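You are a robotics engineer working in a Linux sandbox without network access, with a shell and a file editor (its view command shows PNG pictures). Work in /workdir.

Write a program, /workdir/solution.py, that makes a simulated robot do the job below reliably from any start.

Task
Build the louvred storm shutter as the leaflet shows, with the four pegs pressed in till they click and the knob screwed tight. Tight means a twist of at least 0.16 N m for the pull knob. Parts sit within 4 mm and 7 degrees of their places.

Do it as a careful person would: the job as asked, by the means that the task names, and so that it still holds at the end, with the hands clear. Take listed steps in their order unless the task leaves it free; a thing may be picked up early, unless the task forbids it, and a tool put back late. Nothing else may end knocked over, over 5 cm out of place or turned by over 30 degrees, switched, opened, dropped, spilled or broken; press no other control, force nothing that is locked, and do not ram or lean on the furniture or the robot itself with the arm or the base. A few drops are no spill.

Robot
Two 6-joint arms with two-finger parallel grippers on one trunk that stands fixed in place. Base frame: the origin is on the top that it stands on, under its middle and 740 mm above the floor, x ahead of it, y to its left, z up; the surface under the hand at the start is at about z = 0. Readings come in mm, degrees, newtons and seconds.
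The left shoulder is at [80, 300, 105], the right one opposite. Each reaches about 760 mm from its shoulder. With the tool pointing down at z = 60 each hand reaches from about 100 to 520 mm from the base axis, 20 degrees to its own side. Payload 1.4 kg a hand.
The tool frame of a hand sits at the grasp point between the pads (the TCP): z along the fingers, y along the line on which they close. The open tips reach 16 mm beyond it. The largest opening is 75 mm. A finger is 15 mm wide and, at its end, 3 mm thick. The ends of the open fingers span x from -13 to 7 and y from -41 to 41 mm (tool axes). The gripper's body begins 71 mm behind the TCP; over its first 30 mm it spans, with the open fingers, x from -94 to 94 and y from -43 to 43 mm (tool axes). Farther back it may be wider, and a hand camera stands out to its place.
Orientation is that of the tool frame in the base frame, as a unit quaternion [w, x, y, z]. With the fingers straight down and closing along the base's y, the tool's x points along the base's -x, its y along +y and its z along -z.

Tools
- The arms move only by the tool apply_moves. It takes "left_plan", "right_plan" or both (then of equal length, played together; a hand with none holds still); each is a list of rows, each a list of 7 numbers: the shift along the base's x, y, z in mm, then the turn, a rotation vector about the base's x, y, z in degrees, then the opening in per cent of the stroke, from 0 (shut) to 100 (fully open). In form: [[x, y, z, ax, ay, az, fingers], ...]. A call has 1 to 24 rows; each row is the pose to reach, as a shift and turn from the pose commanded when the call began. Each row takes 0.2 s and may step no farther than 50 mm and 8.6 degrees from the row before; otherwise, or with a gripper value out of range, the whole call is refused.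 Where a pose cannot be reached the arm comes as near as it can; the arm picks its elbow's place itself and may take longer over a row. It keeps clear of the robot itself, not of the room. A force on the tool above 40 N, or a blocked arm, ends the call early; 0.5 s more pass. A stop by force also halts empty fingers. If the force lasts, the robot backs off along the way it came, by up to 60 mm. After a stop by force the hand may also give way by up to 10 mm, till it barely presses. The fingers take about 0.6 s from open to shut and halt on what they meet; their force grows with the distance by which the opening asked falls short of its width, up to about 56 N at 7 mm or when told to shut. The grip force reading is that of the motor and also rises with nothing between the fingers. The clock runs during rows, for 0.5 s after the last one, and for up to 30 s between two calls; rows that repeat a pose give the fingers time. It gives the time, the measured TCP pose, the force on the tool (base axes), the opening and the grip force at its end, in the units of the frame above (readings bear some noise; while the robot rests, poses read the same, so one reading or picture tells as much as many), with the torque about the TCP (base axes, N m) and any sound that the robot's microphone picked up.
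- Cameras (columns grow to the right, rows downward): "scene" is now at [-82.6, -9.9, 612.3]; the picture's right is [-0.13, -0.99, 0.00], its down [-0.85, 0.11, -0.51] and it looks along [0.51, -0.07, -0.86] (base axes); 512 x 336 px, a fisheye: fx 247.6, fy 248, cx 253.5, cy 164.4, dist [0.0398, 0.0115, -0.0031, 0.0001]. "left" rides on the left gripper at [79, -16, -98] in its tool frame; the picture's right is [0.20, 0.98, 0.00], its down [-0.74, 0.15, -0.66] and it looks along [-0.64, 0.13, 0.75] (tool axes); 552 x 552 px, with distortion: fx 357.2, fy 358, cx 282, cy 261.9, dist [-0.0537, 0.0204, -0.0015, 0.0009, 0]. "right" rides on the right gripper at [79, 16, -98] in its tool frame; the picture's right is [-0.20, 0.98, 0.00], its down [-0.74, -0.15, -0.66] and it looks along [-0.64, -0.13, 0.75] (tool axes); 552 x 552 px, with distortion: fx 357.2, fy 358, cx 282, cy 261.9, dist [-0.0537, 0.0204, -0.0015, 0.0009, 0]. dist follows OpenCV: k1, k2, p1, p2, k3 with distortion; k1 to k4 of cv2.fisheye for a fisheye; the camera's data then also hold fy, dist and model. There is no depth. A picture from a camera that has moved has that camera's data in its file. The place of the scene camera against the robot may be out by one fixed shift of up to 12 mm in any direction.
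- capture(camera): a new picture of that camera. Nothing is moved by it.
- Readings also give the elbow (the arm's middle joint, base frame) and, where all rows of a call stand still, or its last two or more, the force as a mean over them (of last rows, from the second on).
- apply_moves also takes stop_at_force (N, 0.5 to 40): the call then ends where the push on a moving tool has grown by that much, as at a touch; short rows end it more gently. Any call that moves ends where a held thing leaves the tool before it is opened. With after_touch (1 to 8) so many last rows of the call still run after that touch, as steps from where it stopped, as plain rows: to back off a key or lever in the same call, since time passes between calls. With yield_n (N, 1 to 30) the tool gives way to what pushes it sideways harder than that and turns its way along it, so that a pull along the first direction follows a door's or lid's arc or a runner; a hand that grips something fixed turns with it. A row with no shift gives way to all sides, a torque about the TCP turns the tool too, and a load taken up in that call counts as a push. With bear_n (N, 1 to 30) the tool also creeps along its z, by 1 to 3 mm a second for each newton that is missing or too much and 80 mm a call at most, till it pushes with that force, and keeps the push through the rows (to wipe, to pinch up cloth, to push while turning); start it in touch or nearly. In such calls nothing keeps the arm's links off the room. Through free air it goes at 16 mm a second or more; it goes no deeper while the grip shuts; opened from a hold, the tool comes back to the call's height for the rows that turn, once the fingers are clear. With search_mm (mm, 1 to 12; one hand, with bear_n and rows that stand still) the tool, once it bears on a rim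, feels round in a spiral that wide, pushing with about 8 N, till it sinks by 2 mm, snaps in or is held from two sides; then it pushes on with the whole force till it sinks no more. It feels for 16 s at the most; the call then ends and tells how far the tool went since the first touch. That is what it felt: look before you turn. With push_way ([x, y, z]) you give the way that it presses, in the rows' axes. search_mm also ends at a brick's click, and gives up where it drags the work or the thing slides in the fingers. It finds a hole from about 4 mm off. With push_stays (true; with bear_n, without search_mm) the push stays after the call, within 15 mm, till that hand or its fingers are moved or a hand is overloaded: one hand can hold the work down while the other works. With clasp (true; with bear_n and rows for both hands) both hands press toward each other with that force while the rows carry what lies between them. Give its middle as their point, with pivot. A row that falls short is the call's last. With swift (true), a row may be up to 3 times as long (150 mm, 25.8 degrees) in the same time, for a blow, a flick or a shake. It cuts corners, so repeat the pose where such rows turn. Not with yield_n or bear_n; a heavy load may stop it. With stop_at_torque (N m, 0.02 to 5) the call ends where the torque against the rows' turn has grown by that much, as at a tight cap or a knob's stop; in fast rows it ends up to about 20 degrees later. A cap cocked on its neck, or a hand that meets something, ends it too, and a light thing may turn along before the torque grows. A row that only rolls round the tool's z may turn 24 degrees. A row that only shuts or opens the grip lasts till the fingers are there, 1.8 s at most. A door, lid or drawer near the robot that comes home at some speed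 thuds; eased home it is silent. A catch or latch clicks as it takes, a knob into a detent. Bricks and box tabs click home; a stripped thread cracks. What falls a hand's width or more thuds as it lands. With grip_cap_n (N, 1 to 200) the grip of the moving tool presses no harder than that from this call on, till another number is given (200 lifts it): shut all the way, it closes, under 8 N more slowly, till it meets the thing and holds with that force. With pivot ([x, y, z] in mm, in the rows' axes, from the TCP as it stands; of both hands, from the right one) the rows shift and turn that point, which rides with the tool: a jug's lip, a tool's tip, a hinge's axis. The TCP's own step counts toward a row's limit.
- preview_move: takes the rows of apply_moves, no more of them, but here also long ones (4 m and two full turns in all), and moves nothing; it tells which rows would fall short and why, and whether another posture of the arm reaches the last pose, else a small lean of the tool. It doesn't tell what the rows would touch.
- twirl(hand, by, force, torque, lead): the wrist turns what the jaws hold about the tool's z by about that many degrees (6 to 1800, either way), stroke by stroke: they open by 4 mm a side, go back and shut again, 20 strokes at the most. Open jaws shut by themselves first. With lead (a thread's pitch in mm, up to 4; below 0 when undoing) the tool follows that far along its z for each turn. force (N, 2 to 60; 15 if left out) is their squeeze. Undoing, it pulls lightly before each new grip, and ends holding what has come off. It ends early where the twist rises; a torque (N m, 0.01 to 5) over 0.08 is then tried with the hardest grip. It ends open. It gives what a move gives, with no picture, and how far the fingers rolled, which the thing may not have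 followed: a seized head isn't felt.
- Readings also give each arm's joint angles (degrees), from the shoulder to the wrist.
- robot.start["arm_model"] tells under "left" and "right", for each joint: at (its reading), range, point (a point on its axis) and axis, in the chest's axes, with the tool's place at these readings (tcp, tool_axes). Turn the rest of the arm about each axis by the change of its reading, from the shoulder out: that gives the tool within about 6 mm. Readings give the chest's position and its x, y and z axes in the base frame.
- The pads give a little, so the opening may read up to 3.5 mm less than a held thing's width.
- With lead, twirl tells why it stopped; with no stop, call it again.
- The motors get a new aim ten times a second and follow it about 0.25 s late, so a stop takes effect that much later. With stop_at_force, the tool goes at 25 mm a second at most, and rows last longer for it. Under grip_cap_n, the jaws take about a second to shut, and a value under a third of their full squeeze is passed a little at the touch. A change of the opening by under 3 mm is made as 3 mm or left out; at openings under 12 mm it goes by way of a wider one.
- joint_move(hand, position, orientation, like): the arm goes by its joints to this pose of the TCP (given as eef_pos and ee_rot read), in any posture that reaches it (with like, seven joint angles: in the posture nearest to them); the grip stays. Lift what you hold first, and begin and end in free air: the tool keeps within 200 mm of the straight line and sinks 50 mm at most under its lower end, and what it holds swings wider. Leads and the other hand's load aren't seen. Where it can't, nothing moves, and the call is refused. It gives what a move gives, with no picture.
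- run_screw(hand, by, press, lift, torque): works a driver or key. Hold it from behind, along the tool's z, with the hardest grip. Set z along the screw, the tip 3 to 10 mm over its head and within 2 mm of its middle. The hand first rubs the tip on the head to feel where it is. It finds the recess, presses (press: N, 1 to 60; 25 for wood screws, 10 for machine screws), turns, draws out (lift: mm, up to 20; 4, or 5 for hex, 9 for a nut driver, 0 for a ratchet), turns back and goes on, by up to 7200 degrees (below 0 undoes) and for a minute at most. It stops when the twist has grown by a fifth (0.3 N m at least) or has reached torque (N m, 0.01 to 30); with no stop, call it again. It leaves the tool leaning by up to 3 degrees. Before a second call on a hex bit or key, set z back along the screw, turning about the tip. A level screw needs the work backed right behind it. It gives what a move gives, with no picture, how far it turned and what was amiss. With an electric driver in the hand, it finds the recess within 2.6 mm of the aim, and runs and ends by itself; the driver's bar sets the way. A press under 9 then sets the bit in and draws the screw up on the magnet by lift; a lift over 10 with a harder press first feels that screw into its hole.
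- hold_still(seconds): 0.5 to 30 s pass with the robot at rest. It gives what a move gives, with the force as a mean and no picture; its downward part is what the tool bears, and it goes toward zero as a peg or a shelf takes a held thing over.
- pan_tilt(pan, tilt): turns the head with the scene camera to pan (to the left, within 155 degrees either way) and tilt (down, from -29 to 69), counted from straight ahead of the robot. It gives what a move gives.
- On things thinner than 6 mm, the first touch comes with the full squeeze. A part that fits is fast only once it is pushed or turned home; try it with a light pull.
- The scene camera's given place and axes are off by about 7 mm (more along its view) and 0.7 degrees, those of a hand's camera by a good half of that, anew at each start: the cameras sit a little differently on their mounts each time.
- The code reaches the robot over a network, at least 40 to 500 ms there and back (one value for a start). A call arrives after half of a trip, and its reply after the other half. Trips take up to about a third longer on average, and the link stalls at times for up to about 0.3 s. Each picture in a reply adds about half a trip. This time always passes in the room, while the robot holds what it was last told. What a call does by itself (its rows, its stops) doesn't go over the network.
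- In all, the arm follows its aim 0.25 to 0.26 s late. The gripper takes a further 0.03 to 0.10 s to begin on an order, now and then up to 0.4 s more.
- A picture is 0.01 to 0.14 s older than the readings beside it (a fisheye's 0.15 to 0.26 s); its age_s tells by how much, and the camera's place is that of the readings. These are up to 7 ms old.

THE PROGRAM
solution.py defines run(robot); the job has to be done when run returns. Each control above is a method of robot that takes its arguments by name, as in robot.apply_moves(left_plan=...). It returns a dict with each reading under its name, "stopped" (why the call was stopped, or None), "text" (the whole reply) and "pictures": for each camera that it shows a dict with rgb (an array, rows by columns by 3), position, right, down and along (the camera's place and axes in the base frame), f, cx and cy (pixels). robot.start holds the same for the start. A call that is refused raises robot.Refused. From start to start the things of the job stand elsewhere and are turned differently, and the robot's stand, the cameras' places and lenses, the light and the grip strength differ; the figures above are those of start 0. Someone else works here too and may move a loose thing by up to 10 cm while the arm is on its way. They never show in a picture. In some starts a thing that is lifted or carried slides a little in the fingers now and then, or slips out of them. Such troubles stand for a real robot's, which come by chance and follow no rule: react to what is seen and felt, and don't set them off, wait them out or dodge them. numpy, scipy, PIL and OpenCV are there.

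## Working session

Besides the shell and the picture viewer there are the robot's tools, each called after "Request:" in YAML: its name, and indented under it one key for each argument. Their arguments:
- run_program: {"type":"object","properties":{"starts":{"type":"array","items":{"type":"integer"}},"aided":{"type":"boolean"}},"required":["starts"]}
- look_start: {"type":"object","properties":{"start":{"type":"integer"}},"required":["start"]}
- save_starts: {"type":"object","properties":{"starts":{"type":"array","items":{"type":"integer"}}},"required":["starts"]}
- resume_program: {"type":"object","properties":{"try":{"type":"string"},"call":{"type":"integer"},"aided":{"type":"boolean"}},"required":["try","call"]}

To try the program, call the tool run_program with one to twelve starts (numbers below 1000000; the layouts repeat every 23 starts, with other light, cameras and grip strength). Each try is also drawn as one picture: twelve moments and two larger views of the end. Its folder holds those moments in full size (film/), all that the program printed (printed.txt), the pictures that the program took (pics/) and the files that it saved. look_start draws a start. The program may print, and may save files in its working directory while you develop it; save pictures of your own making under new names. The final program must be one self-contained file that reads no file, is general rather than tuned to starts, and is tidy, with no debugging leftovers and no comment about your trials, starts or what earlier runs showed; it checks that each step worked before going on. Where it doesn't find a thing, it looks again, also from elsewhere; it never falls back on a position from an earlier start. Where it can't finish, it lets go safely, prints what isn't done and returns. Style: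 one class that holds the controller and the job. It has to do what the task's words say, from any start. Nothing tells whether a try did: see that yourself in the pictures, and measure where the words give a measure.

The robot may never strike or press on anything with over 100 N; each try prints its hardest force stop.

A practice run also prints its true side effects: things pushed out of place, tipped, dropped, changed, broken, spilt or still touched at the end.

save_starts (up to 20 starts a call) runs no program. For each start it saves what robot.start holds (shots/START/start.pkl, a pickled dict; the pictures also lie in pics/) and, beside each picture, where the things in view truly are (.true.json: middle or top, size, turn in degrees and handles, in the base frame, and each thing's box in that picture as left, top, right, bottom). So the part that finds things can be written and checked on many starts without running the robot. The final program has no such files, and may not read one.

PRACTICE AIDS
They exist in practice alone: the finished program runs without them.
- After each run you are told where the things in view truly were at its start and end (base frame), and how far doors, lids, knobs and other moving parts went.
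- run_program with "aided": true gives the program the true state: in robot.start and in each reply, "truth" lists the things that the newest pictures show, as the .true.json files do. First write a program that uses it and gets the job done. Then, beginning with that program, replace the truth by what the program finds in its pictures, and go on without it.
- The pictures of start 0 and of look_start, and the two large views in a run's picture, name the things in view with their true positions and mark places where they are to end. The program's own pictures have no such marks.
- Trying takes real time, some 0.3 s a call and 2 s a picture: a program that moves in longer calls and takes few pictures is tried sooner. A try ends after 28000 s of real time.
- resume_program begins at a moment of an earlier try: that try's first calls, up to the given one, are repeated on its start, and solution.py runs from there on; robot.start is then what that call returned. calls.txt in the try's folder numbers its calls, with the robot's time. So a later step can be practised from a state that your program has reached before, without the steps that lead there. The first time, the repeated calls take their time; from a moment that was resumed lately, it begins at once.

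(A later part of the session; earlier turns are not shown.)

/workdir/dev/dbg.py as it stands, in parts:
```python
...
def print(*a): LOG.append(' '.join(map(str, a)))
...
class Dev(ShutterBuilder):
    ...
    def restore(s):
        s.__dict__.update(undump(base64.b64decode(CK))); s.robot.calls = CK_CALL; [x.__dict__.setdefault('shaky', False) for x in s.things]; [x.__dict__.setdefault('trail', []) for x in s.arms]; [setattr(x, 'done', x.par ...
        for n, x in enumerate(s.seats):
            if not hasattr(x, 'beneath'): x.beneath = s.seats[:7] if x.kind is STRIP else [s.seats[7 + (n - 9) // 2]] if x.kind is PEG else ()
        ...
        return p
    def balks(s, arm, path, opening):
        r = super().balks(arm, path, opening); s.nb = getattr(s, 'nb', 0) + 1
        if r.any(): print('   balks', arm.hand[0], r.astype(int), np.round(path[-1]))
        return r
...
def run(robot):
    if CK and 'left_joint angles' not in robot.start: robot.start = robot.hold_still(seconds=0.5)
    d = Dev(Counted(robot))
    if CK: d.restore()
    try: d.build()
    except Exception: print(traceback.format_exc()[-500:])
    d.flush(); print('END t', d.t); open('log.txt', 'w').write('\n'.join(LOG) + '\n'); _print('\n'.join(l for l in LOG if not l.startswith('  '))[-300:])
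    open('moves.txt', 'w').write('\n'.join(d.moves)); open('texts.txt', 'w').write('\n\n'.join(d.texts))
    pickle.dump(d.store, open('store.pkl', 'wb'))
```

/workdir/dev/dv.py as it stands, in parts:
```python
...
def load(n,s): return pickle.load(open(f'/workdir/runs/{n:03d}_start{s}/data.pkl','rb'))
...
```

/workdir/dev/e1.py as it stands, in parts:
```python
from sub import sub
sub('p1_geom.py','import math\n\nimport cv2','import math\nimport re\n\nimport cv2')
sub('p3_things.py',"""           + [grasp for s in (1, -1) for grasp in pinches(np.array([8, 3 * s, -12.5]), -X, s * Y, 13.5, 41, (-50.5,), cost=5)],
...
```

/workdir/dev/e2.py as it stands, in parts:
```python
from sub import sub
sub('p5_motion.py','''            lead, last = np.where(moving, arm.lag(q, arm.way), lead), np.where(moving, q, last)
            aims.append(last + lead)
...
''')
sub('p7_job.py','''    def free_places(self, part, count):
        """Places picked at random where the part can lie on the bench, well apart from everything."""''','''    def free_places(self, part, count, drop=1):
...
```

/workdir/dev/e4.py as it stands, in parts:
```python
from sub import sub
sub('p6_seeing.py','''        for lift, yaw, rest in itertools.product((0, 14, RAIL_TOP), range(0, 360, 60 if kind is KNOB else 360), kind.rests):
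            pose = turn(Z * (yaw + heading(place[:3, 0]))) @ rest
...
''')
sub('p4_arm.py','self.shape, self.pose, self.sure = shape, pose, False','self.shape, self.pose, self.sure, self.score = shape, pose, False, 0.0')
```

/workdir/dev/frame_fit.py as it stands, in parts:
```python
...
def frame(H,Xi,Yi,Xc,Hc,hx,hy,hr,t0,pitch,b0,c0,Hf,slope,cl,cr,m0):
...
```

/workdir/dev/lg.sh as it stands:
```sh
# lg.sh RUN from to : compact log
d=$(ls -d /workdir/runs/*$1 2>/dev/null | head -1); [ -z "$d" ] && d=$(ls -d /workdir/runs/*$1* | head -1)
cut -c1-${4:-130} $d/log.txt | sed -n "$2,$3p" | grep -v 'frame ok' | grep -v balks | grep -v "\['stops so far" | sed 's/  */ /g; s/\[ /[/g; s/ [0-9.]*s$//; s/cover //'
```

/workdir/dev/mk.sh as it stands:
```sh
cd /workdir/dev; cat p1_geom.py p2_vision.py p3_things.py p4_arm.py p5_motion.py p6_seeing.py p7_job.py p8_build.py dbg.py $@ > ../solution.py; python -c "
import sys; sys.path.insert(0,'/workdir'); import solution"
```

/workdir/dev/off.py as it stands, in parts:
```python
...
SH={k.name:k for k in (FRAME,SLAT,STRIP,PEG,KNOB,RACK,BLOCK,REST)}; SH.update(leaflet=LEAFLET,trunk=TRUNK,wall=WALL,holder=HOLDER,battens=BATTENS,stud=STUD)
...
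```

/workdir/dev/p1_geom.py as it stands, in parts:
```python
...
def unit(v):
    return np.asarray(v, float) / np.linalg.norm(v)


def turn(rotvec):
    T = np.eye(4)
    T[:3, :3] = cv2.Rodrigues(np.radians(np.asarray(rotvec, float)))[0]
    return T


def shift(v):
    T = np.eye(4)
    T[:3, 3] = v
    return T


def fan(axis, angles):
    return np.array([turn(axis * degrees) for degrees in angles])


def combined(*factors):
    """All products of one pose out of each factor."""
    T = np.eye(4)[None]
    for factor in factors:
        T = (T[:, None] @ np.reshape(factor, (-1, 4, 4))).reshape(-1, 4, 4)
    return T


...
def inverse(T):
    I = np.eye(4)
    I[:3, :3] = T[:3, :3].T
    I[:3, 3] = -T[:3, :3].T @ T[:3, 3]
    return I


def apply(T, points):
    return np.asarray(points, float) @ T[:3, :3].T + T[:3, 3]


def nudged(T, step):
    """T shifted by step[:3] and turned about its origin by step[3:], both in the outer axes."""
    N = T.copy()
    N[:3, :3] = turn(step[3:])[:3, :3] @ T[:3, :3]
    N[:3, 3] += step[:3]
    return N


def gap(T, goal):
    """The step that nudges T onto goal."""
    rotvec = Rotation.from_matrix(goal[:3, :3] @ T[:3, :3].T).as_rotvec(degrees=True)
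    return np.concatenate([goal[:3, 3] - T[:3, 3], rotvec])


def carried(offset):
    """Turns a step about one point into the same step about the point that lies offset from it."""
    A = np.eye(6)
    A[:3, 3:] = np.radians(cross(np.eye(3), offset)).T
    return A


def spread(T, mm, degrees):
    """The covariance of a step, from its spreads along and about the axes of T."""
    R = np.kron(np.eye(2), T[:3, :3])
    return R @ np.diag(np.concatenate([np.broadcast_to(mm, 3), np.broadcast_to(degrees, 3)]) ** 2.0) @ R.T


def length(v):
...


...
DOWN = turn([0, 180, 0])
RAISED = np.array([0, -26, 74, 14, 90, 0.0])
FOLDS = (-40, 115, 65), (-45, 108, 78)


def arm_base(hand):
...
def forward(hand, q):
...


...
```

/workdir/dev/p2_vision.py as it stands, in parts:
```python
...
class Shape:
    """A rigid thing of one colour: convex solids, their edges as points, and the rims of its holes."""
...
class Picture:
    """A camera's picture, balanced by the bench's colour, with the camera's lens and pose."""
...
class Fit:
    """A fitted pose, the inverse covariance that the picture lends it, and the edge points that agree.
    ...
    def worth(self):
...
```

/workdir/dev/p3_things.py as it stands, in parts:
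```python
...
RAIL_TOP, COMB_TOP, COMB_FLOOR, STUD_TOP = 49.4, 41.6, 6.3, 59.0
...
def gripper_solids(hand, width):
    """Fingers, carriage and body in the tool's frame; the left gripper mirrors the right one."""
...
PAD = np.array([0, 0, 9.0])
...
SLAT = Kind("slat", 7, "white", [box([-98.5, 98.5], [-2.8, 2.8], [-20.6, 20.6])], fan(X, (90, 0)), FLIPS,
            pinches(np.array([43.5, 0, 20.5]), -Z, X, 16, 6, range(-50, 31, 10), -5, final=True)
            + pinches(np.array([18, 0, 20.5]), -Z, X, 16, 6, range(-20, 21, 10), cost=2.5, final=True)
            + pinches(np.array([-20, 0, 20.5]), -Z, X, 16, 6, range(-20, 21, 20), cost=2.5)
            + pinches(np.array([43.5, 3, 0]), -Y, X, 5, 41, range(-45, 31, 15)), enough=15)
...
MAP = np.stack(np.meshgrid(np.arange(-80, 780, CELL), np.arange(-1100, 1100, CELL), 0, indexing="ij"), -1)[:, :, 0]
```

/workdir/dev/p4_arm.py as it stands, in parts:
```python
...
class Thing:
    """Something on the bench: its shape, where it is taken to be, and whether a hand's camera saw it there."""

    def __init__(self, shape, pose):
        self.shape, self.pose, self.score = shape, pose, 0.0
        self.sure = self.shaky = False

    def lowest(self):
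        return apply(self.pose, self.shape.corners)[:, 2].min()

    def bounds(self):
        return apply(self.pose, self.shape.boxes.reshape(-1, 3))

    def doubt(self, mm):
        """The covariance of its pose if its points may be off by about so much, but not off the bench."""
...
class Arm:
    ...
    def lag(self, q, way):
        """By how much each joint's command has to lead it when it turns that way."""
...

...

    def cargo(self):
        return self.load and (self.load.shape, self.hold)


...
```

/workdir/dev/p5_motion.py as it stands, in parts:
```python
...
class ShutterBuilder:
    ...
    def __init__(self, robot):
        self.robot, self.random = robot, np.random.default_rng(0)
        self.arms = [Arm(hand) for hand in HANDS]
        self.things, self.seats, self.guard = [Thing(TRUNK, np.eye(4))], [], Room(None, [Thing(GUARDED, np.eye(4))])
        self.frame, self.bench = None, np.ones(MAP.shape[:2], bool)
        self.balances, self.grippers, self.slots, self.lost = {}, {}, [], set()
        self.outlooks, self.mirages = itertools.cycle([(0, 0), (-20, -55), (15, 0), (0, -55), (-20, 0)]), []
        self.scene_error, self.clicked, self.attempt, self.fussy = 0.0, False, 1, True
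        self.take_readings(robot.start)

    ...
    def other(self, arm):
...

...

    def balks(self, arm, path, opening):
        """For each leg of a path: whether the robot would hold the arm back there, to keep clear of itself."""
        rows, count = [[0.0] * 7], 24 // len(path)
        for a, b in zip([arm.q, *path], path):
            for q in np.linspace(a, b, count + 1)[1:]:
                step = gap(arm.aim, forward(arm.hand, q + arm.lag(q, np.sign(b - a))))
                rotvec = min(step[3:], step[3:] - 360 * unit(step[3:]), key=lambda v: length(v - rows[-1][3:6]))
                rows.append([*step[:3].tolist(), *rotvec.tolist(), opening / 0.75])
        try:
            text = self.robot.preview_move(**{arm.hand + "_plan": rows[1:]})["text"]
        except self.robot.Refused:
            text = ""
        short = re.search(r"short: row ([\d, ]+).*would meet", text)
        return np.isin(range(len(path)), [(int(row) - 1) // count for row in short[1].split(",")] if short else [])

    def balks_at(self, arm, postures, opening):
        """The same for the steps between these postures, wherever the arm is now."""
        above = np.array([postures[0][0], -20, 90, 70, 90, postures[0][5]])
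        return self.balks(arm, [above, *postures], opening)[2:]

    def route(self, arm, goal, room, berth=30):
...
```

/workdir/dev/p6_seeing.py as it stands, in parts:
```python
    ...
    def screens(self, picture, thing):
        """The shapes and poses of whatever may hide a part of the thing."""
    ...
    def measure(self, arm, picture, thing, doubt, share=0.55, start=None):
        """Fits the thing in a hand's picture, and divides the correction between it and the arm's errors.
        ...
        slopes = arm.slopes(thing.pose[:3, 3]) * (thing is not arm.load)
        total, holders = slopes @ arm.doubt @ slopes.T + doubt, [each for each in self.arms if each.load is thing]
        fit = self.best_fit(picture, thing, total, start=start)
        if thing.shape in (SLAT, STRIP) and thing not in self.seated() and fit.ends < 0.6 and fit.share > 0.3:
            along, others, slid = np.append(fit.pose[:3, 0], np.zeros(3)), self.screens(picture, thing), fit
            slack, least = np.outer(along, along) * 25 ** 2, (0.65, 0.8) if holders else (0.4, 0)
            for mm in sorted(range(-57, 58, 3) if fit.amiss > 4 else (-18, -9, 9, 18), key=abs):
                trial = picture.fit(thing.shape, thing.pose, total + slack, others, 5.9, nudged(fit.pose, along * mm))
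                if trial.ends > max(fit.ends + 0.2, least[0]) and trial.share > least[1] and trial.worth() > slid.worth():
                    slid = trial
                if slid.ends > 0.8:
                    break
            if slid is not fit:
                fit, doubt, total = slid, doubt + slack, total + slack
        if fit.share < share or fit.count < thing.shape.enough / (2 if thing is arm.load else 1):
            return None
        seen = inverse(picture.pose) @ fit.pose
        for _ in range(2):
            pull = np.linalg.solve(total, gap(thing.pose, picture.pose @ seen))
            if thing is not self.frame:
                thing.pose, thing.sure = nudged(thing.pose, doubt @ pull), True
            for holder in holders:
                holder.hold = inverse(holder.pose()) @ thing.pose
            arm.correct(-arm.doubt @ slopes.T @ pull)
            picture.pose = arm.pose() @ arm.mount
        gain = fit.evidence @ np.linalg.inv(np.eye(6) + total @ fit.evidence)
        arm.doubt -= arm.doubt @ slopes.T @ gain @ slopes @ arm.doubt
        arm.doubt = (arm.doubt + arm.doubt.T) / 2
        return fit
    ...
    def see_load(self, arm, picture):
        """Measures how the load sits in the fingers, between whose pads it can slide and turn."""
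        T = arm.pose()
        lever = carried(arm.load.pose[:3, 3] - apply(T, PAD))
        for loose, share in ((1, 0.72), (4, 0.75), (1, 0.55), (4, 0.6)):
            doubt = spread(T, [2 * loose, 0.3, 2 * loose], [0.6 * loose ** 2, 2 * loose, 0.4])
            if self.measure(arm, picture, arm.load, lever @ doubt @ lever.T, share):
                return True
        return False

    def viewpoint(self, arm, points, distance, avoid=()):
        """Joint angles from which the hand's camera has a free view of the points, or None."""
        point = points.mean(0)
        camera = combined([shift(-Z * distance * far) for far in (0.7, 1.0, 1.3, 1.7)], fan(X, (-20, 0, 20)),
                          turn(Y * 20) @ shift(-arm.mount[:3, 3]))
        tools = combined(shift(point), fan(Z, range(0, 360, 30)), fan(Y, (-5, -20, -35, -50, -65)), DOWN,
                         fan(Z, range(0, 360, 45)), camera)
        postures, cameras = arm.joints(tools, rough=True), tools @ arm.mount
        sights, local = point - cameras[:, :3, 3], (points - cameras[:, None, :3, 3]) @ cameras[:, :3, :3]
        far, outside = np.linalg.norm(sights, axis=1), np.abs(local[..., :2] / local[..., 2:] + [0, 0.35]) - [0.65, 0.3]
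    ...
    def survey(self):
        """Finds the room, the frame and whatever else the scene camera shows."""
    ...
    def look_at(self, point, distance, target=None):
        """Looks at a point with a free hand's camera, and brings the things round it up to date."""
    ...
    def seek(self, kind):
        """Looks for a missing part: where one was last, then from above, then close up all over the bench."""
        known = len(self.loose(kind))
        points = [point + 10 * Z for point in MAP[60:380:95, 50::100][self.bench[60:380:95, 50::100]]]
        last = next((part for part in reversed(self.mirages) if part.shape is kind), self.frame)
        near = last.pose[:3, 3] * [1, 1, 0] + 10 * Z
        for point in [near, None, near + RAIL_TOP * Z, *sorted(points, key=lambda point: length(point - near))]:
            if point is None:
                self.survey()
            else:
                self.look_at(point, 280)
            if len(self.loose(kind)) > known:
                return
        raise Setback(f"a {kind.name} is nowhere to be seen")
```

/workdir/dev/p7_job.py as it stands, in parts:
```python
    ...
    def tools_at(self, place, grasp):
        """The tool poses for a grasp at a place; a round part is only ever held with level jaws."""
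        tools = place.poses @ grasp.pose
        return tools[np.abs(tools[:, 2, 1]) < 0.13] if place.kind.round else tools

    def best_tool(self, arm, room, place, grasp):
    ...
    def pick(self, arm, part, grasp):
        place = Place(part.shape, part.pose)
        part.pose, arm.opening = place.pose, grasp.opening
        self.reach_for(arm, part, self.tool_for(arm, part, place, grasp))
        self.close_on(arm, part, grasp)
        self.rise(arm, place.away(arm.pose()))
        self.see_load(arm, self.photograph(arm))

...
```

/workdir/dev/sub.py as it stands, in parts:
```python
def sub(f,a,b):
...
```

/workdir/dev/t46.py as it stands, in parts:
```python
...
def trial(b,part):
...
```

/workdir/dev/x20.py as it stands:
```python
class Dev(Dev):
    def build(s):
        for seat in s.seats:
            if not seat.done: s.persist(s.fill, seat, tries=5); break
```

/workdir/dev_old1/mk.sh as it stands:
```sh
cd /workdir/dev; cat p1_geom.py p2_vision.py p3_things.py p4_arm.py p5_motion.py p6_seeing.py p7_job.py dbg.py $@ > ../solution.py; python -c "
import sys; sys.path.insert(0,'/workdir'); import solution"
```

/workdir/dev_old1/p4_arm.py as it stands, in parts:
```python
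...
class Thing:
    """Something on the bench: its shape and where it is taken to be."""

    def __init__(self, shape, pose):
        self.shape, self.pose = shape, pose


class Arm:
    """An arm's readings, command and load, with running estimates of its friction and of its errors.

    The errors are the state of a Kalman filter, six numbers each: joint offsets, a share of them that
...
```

View /workdir/v/a.png

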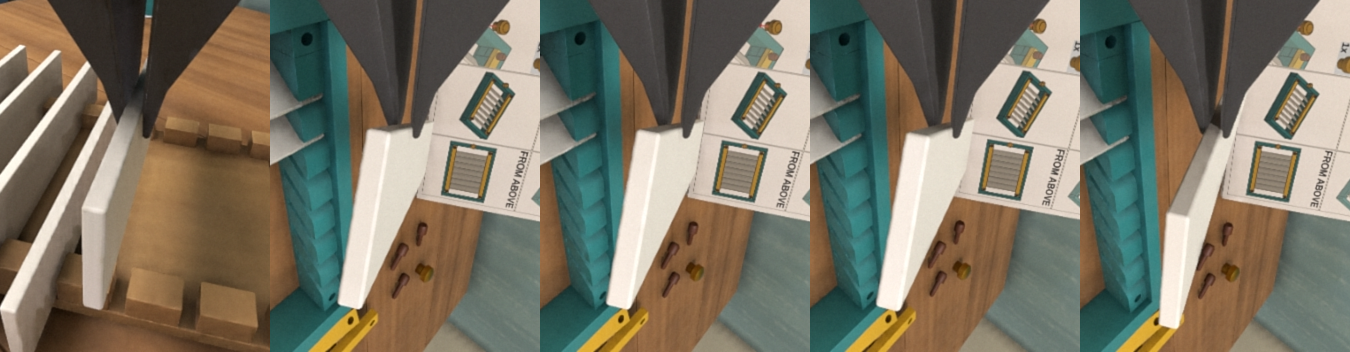

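```bash
cd /workdir/dev; cat > e.py <<'EOF'
from sub import sub
sub('p5_motion.py','''    def balks(self, arm, path, opening):
        """For each leg of a path: whether the robot would hold the arm back there, to keep clear of itself."""
        rows, count = [[0.0] * 7], 24 // len(path)
        for a, b in zip([arm.q, *path], path):
            for q in np.linspace(a, b, count + 1)[1:]:
                step = gap(arm.aim, forward(arm.hand, q + arm.lag(q, np.sign(b - a))))
                rotvec = min(step[3:], step[3:] - 360 * unit(step[3:]), key=lambda v: length(v - rows[-1][3:6]))
                rows.append([*step[:3].tolist(), *rotvec.tolist(), opening / 0.75])
        try:
            text = self.robot.preview_move(**{arm.hand + "_plan": rows[1:]})["text"]
        except self.robot.Refused:
            text = ""
        short = re.search(r"short: row ([\\d, ]+).*would meet", text)
        return np.isin(range(len(path)), [(int(row) - 1) // count for row in short[1].split(",")] if short else [])

    def balks_at(self, arm, postures, opening):
        """The same for the steps between these postures, wherever the arm is now."""
        above = np.array([postures[0][0], -20, 90, 70, 90, postures[0][5]])
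        return self.balks(arm, [above, *postures], opening)[2:]
''','''    def balks(self, arm, path, opening, alone=False):
        """For each leg of a path: whether the robot would hold the arm back there, to keep clear of itself."""
        count, plans = 24 // len(path), {}
        for each, legs in [(arm, path), (self.other(arm), [ASIDE] * len(path))][:1 + alone]:
            rows = [[0.0] * 7]
            for a, b in zip([each.q, *legs], legs):
                for q in np.linspace(a, b, count + 1)[1:]:
                    step = gap(each.aim, forward(each.hand, q + each.lag(q, np.sign(b - a))))
                    rotvec = min(step[3:], step[3:] - 360 * unit(step[3:] + 1e-9), key=lambda v: length(v - rows[-1][3:6]))
                    rows.append([*step[:3].tolist(), *rotvec.tolist(), opening / 0.75])
            plans[each.hand + "_plan"] = rows[1:]
        try:
            text = self.robot.preview_move(**plans)["text"]
        except self.robot.Refused:
            text = ""
        short = re.search(arm.hand + r" hand would fall short: row ([\\d, ]+)[^)]*would meet", text)
        return np.isin(range(len(path)), [(int(row) - 1) // count for row in short[1].split(",")] if short else [])

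    def balks_at(self, arm, postures, opening):
        """The same for the steps between these postures, wherever the arm is now and with the other one aside."""
        above = np.array([postures[0][0], -20, 90, 70, 90, postures[0][5]])
        return self.balks(arm, [above, *postures], opening, alone=True)[2:]
''')
sub('p1_geom.py','''RAISED = np.array([0, -26, 74, 14, 90, 0.0])
FOLDS = (-40, 115, 65), (-45, 108, 78)
''','''FOLDS = (-40, 115, 65), (-45, 108, 78)
RAISED, ASIDE = np.array([0, -26, 74, 14, 90, 0.0]), np.array([-70, *FOLDS[0], 90, 0.0])
''')
sub('p7_job.py','''        tools = place.poses @ grasp.pose
        return tools[np.abs(tools[:, 2, 1]) < 0.13] if place.kind.round else tools
''','''        if not place.kind.round:
            return place.poses @ grasp.pose
        tools = combined(place.poses, fan(Z, [0] if grasp in place.kind.grasps else [0, -5, 5]), grasp.pose)
        return tools[np.abs(tools[:, 2, 1]) < 0.13]
''')
sub('p6_seeing.py','''                if trial.ends > max(fit.ends + 0.2, least[0]) and trial.share > least[1] and trial.worth() > slid.worth():
                    slid = trial
''','''                by_ends = trial.ends > max(fit.ends + 0.2, least[0]) and trial.share > least[1]
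                by_all = trial.share > max(fit.share + 0.12, 0.88) and trial.amiss < 2 and trial.ends > max(fit.ends + 0.1, 0.3)
                if (by_ends or by_all) and trial.worth() > slid.worth():
                    slid = trial
''')
sub('p6_seeing.py','''        """Measures how the load sits in the fingers, between whose pads it can slide and turn."""
        T = arm.pose()
        lever = carried(arm.load.pose[:3, 3] - apply(T, PAD))
        for loose, share in ((1, 0.72), (4, 0.75), (1, 0.55), (4, 0.6)):
            doubt = spread(T, [2 * loose, 0.3, 2 * loose], [0.6 * loose ** 2, 2 * loose, 0.4])
            if self.measure(arm, picture, arm.load, lever @ doubt @ lever.T, share):
                return True
        return False
''','''        """Measures how the load sits in the fingers, between whose pads it can slide and turn."""
        for loose, share in ((1, 0.72), (4, 0.75), (1, 0.55), (4, 0.6)):
            if share == 0.55 and not arm.load.shape.round:
                self.find_swivel(arm, picture)
            doubt = arm.play_in_grip(arm.load.pose, 2 * loose, [0.6 * loose ** 2, 2 * loose])
            if self.measure(arm, picture, arm.load, doubt, share):
                return True
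        return False

    def find_swivel(self, arm, picture):
        """Takes note if a long load has plainly swung round between the pads."""
        part, pads = arm.load, arm.pose() @ shift(PAD)
        others = self.screens(picture, part)
        fit = max((picture.fit(part.shape, pose, arm.play_in_grip(pose, 6, [2, 5]), others, 20)
                   for pose in pads @ fan(Y, range(-60, 61, 4)) @ inverse(pads) @ part.pose), key=Fit.worth)
        if fit.share > 0.85 and fit.ends > 0.7 and fit.count > 50:
            part.pose, arm.hold = fit.pose, inverse(arm.pose()) @ fit.pose
''')
sub('p4_arm.py','''    def cargo(self):
''','''    def play_in_grip(self, pose, mm, degrees):
        """The covariance of a load's pose if it may slide along the pads, and tilt and swivel between them."""
        T = self.pose()
        lever = carried(pose[:3, 3] - apply(T, PAD))
        return lever @ spread(T, [mm, 0.3, mm], [*degrees, 0.4]) @ lever.T

    def cargo(self):
''')
sub('dbg.py','''    def balks(s, arm, path, opening):
        r = super().balks(arm, path, opening);''','''    def find_swivel(s, arm, picture):
        h = arm.hold; super().find_swivel(arm, picture)
        if h is not arm.hold: print('  SWIVEL', gap(h, arm.hold).round())
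    def balks(s, arm, path, opening, **k):
        r = super().balks(arm, path, opening, **k);''')
EOF
python e.py; cat > t_sw2.py <<'EOF'
from off import *
import sys
tot=0
for d in sorted(glob.glob('/workdir/runs/04[158]_*'))[int(sys.argv[1])::2]:
    st=pickle.load(open(d+'/store.pkl','rb'))
    for e in st:
        ms=[m for m in e['meas'] if m['name'] in ('slat','cover strip')]
        if len(ms)<3 or e['width']>22 or abs((inverse(e['tool'])@ms[0]['guess'])[1,3])>3 or ms[0]['ok'] or ms[1]['ok']: continue
        m=ms[0]; sh=SH[m['name']]; T=e['tool']
        if sh is SLAT and e['width']>7: continue
        p=Picture(e['data'],m['cam'],e['balance']); others=[(Shape('dark',gripper_solids(e['hand'],round(e['width'])),2.0),T)]
        tot+=1; pads=T@shift(PAD); t0=time.time()
        def dd(g): l=carried(g[:3,3]-apply(T,PAD)); return l@spread(T,[6,.3,6],[2,5,.4])@l.T
        f=max((p.fit(sh,g,dd(g),others,20) for g in pads@fan(Y,range(-60,61,4))@inverse(pads)@m['guess']),key=Fit.worth)
        if f.share>.85 and f.ends>.7 and f.count>50: print(d[-12:],e['n'],m['name'][-5:],f'{f.count} {f.share:.2f}/{f.ends:.1f}',gap(np.eye(4),inverse(pads)@f.pose@inverse(m['guess'])@pads).round(),[x['ok'] for x in ms],f'{time.time()-t0:.1f}',flush=True)
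print('cases',tot)
EOF
(timeout 560 python t_sw2.py 0 > o0.txt 2>&1 & timeout 560 python t_sw2.py 1 > o1.txt 2>&1; wait); cat o0.txt o1.txt | sed 's/  */ /g' | cut -c1-100 | head -40
```

```text
048_start114 27 slat 111 0.98/1.0 [ 6. -0. 12. -0. 34. -0.] [False, False, False, False] 2.3
048_start114 29 slat 114 0.99/1.0 [ 7. 0. 13. -1. 34. -0.] [False, False, False, False] 2.8
048_start114 31 slat 114 0.98/1.0 [ 6. 0. 13. -1. 33. 0.] [False, False, False, False] 2.6
048_start114 33 slat 114 0.97/1.0 [ 6. 0. 13. -1. 33. 0.] [False, False, False, False] 2.6
048_start114 35 slat 115 0.98/1.0 [ 6. 0. 12. -1. 33. 0.] [False, False, False, False] 2.6
cases 22
cases 29
```

```bash
cd /workdir/dev; for r in 111:584 112:314 115:280 115:1149; do d=../runs/048_start${r%:*}; n=${r#*:}; echo "== $r"; sed -n "$((n-14)),$((n))p" $d/log.txt | grep -v 'frame ok\|balks' | tail -4 | sed 's/  */ /g' | cut -c1-200; grep "out of reach" $d/moves.txt | head -2 | sed 's/  */ /g' | cut -c1-130; done; sh lg.sh 048_start112 505 600 80 | grep -v '#' | head -30
```

```text
== 111:584
 look_at [420. 0. 10.] None
 look_at [ 40. 400. 10.] None
 TEXT 1567.8 ["left hand out of reach, approached as far as the arm can: row 18 (row 18: the arm would meet the robot's body; short by 3.0 mm and 2.0 degrees)"]
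SETBACK the left arm was stopped: out of reach
t1567.8 l rows43 q[-54.2 -7.8 130.9 77.8 102.6 -44.4] lead[-1.5 0.8 1.2 -1.5 -1.3 2.3] p[ 80.1 435.6 82.4] F[0.8, -0.5, 2.7] w30.2
== 112:314
 forget peg [-60. 66. 8.]
 plan @[ 269. -436.]>R1>@[407. 166.] t1059 0.3s
 TEXT 1062.9 ["right hand out of reach, approached as far as the arm can: row 4 (row 4: the arm would meet the robot's body; short by 5.0 mm and 1.0 degrees)"]
SETBACK the right arm was stopped: out of reach
t1062.9 r rows85 q[115.9 -15.8 130.4 60.2 112.1 -80.9] lead[-197.4 12.8 5.2 -1.3 -56. 145.2] p[ 98.7 -100.5 93.6] F[-0.8, -1.5, -0
== 115:280
 #95 r cover strip ok n170 0.98/0.9 x1 d [-0.6 0.5 -0. -1.4 -0.4 -0.2] 0.1s
 #96 r cover strip ok n164 0.99/1.0 x1 d [-0.5 -0.2 0.2 1.4 0. -0. ] 0.1s
 TEXT 856.1 ["right hand out of reach, approached as far as the arm can: row 6 (row 6: the arm would meet the robot's body; short by 6.0 mm and 0.0 degrees)"]
SETBACK the right arm was stopped: out of reach
t856.1 r rows7 q[-10.4 -11.2 134.1 59.3 92.1 -12.5] lead[-0.9 1.4 1.9 -2.4 -1.5 -1. ] p[ 219.3 -340. 42.7] F[0.2, 2.0, 2.6] w38.1 
t1863.0 r rows3 q[ 98.7 -24. 147.2 49.1 93.6 19.4] lead[-0.4 0.7 0.7 1.1 -0.9 -0.3] p[ 33. -153.9 17. ] F[-1.2, 0.7, 2.3] w36.4 ri
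== 115:1149
 #195 r peg ok n103 0.87/0.8 x1 d [0.4 1. 0.1 0.9 0.5 0.1] 0.1s
 #196 r peg ok n108 0.89/0.9 x1 d [-0.9 -0.1 -0.1 0.2 -0.2 0. ] 0.1s
 TEXT 1863.0 ["right hand out of reach, approached as far as the arm can: row 2 (row 2: the arm would meet the robot's body; short by 4.0 mm and 1.0 degrees)"]
SETBACK the right arm was stopped: out of reach
t856.1 r rows7 q[-10.4 -11.2 134.1 59.3 92.1 -12.5] lead[-0.9 1.4 1.9 -2.4 -1.5 -1. ] p[ 219.3 -340. 42.7] F[0.2, 2.0, 2.6] w38.1 
t1863.0 r rows3 q[ 98.7 -24. 147.2 49.1 93.6 19.4] lead[-0.4 0.7 0.7 1.1 -0.9 -0.3] p[ 33. -153.9 17. ] F[-1.2, 0.7, 2.3] w36.4 ri
 press with left 2.262044232109176 2.262044232109176 9.999999999999975 [38.75 
 offset [0.42 -0.21 -0. ]
 proud 9.878520783158521 [0.52 -0.12 9.88 -0.94 -0.46 -119.2 ]
 width 14.4
 press 4 [-1.45 -0.05 6.74 0.11 0.38 -0.18] [0.4, -1.3, 6.2]
 press 7 [-1.16 0.24 4.24 0.12 0.38 -0.08] [0.9, -1.5, 7.8]
 press 10 [-1.72 -0.07 2.75 0.18 0.59 -0.19] [0.9, -1.4, 11.6]
 press 13 [-1.9 0.12 1.13 0.25 0.67 -0.19] [1.1, 0.2, 14.7]
 TEXT 1570.4 ['heard: snap']
 press 16 [-1.85 0.58 -2.85 0.38 0.82 -0.09] [0.8, -1.1, 17.9]
 press 19 [-3.62 1.06 -5.17 0.68 1.21 -0.19] [1.9, -0.6, 22.3]
 seated [0.07 -0.39 -0.15 -0.14 0.04 -0. ]
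peg 4 t1577 call1021
 offset [4.05 -0.46 -0. ]
 look_at [-60. 66. 10.] None
 survey [('?', [581.0, 164.0]), ('frame', [319.0, 30.0]), ('strip', [408.
 look_at [-34. 424. 8.] peg
 forget peg [-34. 424. 8.]
 look_at [-34. 424. 10.] None
 survey [('?', [581.0, 164.0]), ('frame', [319.0, 30.0]), ('strip', [408.
 look_at [-40. 290. 8.] peg
 forget peg [-40. 290. 8.]
 look_at [-40. 290. 10.] None
 survey [('?', [581.0, 164.0]), ('frame', [319.0, 30.0]), ('strip', [408.
 look_at [-18. 490. 8.] peg
 forget peg [-18. 490. 8.]
 look_at [-18. 490. 10.] None
 survey [('?', [581.0, 164.0]), ('frame', [319.0, 30.0]), ('strip', [408.
 look_at [-6. 710. 8.] peg
 forget peg [-6. 710. 8.]
```

```bash
cd /workdir/dev; for r in 112:545:640 111:545:680; do IFS=: read a b c <<<"$r"; sed -n "${b},${c}p" ../runs/048_start$a/log.txt | grep "look_at\|plan\|survey\|^peg" | sed 's/survey.*/survey/; s/  */ /g; s/look_at/L/; s/\.//g; s/None//' | tr '\n' ';' | cut -c1-900; echo; done
```

```text
 survey; L [-40 290 8] peg; L [-40 290 10] ; survey; L [-18 490 8] peg; L [-18 490 10] ; survey; L [ -6 710 8] peg; L [ -6 710 10] ; survey; L [-60 96 8] peg; L [-60 96 10] ; survey;peg 4 t1814 call1117; L [-40 340 8] peg; L [-40 340 10] ; survey; L [-40 340 59] ; L [ 40 400 10] ; L [ 40 200 10] ; L [ 40 600 10] ; L [230 400 10] ; L [230 200 10] ; L [40 0 10] ; L [230 600 10] ; L [230 0 10] ; L [420 400 10] ; L [420 200 10] ; L [420 600 10] ; L [ 40 -200 10] ; L [420 0 10] ; L [ 230 -200 10] ; L [610 400 10] ; L [610 200 10] ; L [610 600 10] ; L [ 420 -200 10] ; plan @[ 114 -460]>R0>@[ 231 -107] t2026 04s; plan @[ 120 -475]>Rh>@[ 231 -107] t2048 02s;

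 survey; L [-22 64 8] peg; L [-22 64 10] ; survey; L [ 90 134 8] peg; L [ 90 134 10] ; survey; L [74 34 8] peg; L [74 34 10] ; survey; L [74 34 59] ; L [40 0 10] ; L [230 0 10] ; L [ 40 200 10] ; L [230 200 10] ; L [ 40 -200 10] ; L [ 230 -200 10] ; L [420 0 10] ; L [ 40 400 10] ;peg 4 t1569 call1071; L [74 34 10] ; survey; L [74 34 59] ; L [40 0 10] ; L [230 0 10] ; L [ 40 200 10] ; L [230 200 10] ; L [ 40 -200 10] ; L [ 230 -200 10] ; L [420 0 10] ; L [ 40 400 10] ; L [420 200 10] ; L [230 400 10] ; L [ 420 -200 10] ; L [ 40 -400 10] ; L [ 230 -400 10] ; L [420 400 10] ; L [610 0 10] ; L [ 420 -400 10] ; L [610 200 10] ; L [ 610 -200 10] ; L [ 40 -600 10] ; plan @[ 170 -578]>R10>@[ 140 -678]>R4>@[ 232 -390] t1786 22s; plan @[ 167 -577]>Rh>@[ 128 -702]>R4>@[ 232 -390] t1809 14s; plan @[ 129 -702]>R4>@[ 232 -390] t1829 07s; plan @[ 111 -696]>Rh>@[ 232 -390] t1852 03s;
```

```bash
cd /workdir/dev; cat > e.py <<'EOF'
from sub import sub
sub('p6_seeing.py','''        """Looks for a missing part: where one was last, then from above, then close up all over the bench."""
        known = len(self.loose(kind))
        points = [point + 10 * Z for point in MAP[60:380:95, 50::100][self.bench[60:380:95, 50::100]]]
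        last = next((part for part in reversed(self.mirages) if part.shape is kind), self.frame)
        near = last.pose[:3, 3] * [1, 1, 0] + 10 * Z
        for point in [near, None, near + RAIL_TOP * Z, *sorted(points, key=lambda point: length(point - near))]:
            if point is None:
                self.survey()
            else:
                self.look_at(point, 280)
''','''        """Looks for a missing part: where one was last, from above, then close up, starting where others lay."""
        known, points = len(self.loose(kind)), MAP[60:380:95, 50::100][self.bench[60:380:95, 50::100]] + 10 * Z
        last = [part.pose[:3, 3] * [1, 1, 0] + 10 * Z for part in self.mirages if part.shape is kind and part.real][-1:]
        haunts = last + [spot for shape, spot in self.haunts if shape is kind] or [self.frame.pose[:3, 3]]
        points = points[np.argsort(cdist(points, haunts).min(1) + [250 * self.searched.count(tuple(p)) for p in points])]
        for point in [*last, None, *(spot + RAIL_TOP * Z for spot in last), *points]:
            if point is None:
                self.survey()
            else:
                self.searched.append(tuple(point))
                self.look_at(point, 280)
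''')
sub('p6_seeing.py','''thing.pose, thing.sure = nudged(thing.pose, doubt @ pull), True''','''thing.pose, thing.sure, thing.real = nudged(thing.pose, doubt @ pull), True, True''')
sub('p4_arm.py','''    """Something on the bench: its shape, where it is taken to be, and whether a hand's camera saw it there."""

    def __init__(self, shape, pose):
        self.shape, self.pose, self.score = shape, pose, 0.0
        self.sure = self.shaky = False
''','''    """Something on the bench: its shape and where it is taken to be.

    It is real once a hand's camera has seen it, sure while it should still be there, shaky if that view was poor.
    """

    def __init__(self, shape, pose):
        self.shape, self.pose, self.score = shape, pose, 0.0
        self.real = self.sure = self.shaky = False
''')
sub('p5_motion.py','''        self.outlooks, self.mirages = itertools.cycle([(0, 0), (-20, -55), (15, 0), (0, -55), (-20, 0)]), []
''','''        self.outlooks = itertools.cycle([(0, 0), (-20, -55), (15, 0), (0, -55), (-20, 0)])
        self.mirages, self.haunts, self.searched = [], [], []
''')
sub('p7_job.py','''        part.pose, arm.opening = place.pose, grasp.opening
''','''        part.pose, arm.opening = place.pose, grasp.opening
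        self.haunts.append((part.shape, part.pose[:3, 3]))
''')
sub('dbg.py','''[x.__dict__.setdefault('shaky', False) for x in s.things];''','''[x.__dict__.setdefault('real', x.sure) for x in s.things + s.mirages];''')
EOF
python e.py; sh mk.sh ck_.py x20.py
```

```text
(no output)
```

Request:
resume_program:
  try: "048_start107"
  call: 916

```text
start 107: the program ran to its end; ended at 1341 s after 230 calls; force stops 0; side effects: none; picture: runs/051_start107/film.png
truly, at the start (base frame, mm): louvre slat middle [284.0, 224.0, 29.0], turned -110.0 degrees; louvre slat middle [274.0, 195.0, 29.0], turned -110.0 degrees; louvre slat middle [263.0, 166.0, 29.0], turned -110.0 degrees; louvre slat middle [252.0, 137.0, 29.0], turned -110.0 degrees; louvre slat middle [241.0, 108.0, 29.0], turned -110.0 degrees; louvre slat middle [231.0, 79.0, 29.0], turned -110.0 degrees; louvre slat middle [220.0, 50.0, 29.0], turned -110.0 degrees; cover strip middle [143.0, -438.0, 17.0], turned 4.0 degrees; cover strip middle [288.0, -512.0, 20.0], turned 0.0 degrees; shutter peg middle [93.0, -503.0, 8.0], turned -123.0 degrees; shutter peg middle [523.0, -481.0, 8.0], turned 16.0 degrees; shutter peg middle [191.0, -700.0, 8.0], turned 175.0 degrees; shutter peg middle [439.0, -434.0, 8.0], turned 29.0 degrees; leaflet middle [538.0, -179.0, 133.0], turned -91.0 degrees; shutter frame middle [263.0, -210.0, 30.0], turned -90.0 degrees; slat holder middle [252.0, 137.0, 11.0], turned -110.0 degrees
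truly, at the end (base frame, mm): louvre slat middle [263.0, -311.0, 23.0], turned -90.0 degrees; louvre slat middle [261.0, -277.0, 23.0], turned -90.0 degrees; louvre slat middle [261.0, -243.0, 23.0], turned -90.0 degrees; louvre slat middle [262.0, -209.0, 23.0], turned -90.0 degrees; louvre slat middle [262.0, -175.0, 23.0], turned 90.0 degrees; louvre slat middle [264.0, -141.0, 23.0], turned 90.0 degrees; louvre slat middle [263.0, -107.0, 23.0], turned -90.0 degrees; cover strip middle [174.0, -209.0, 48.0], turned -90.0 degrees; cover strip middle [352.0, -210.0, 48.0], turned 90.0 degrees; shutter peg middle [173.0, -345.0, 48.0], turned 29.0 degrees; shutter peg middle [175.0, -73.0, 48.0], turned -18.0 degrees; shutter peg middle [351.0, -346.0, 48.0], turned -119.0 degrees; pull knob middle [454.0, -574.0, 14.0], turned -50.0 degrees; shutter frame middle [263.0, -209.0, 30.0], turned -90.0 degrees; bead rest middle [288.0, -485.0, 7.0], turned -90.0 degrees; slat holder middle [252.0, 137.0, 11.0], turned -110.0 degrees
peg 4 t1117 call916
END t 1340.4
```

```bash
cd /workdir/dev; sed -i "s/if not l.startswith('  '))\[-300:\])/if not l.startswith('  '))[-36:])/" dbg.py; sh mk.sh; grep -n "^CK" ../solution.py | cut -c1-40
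```

```text
2274:CK = None
```

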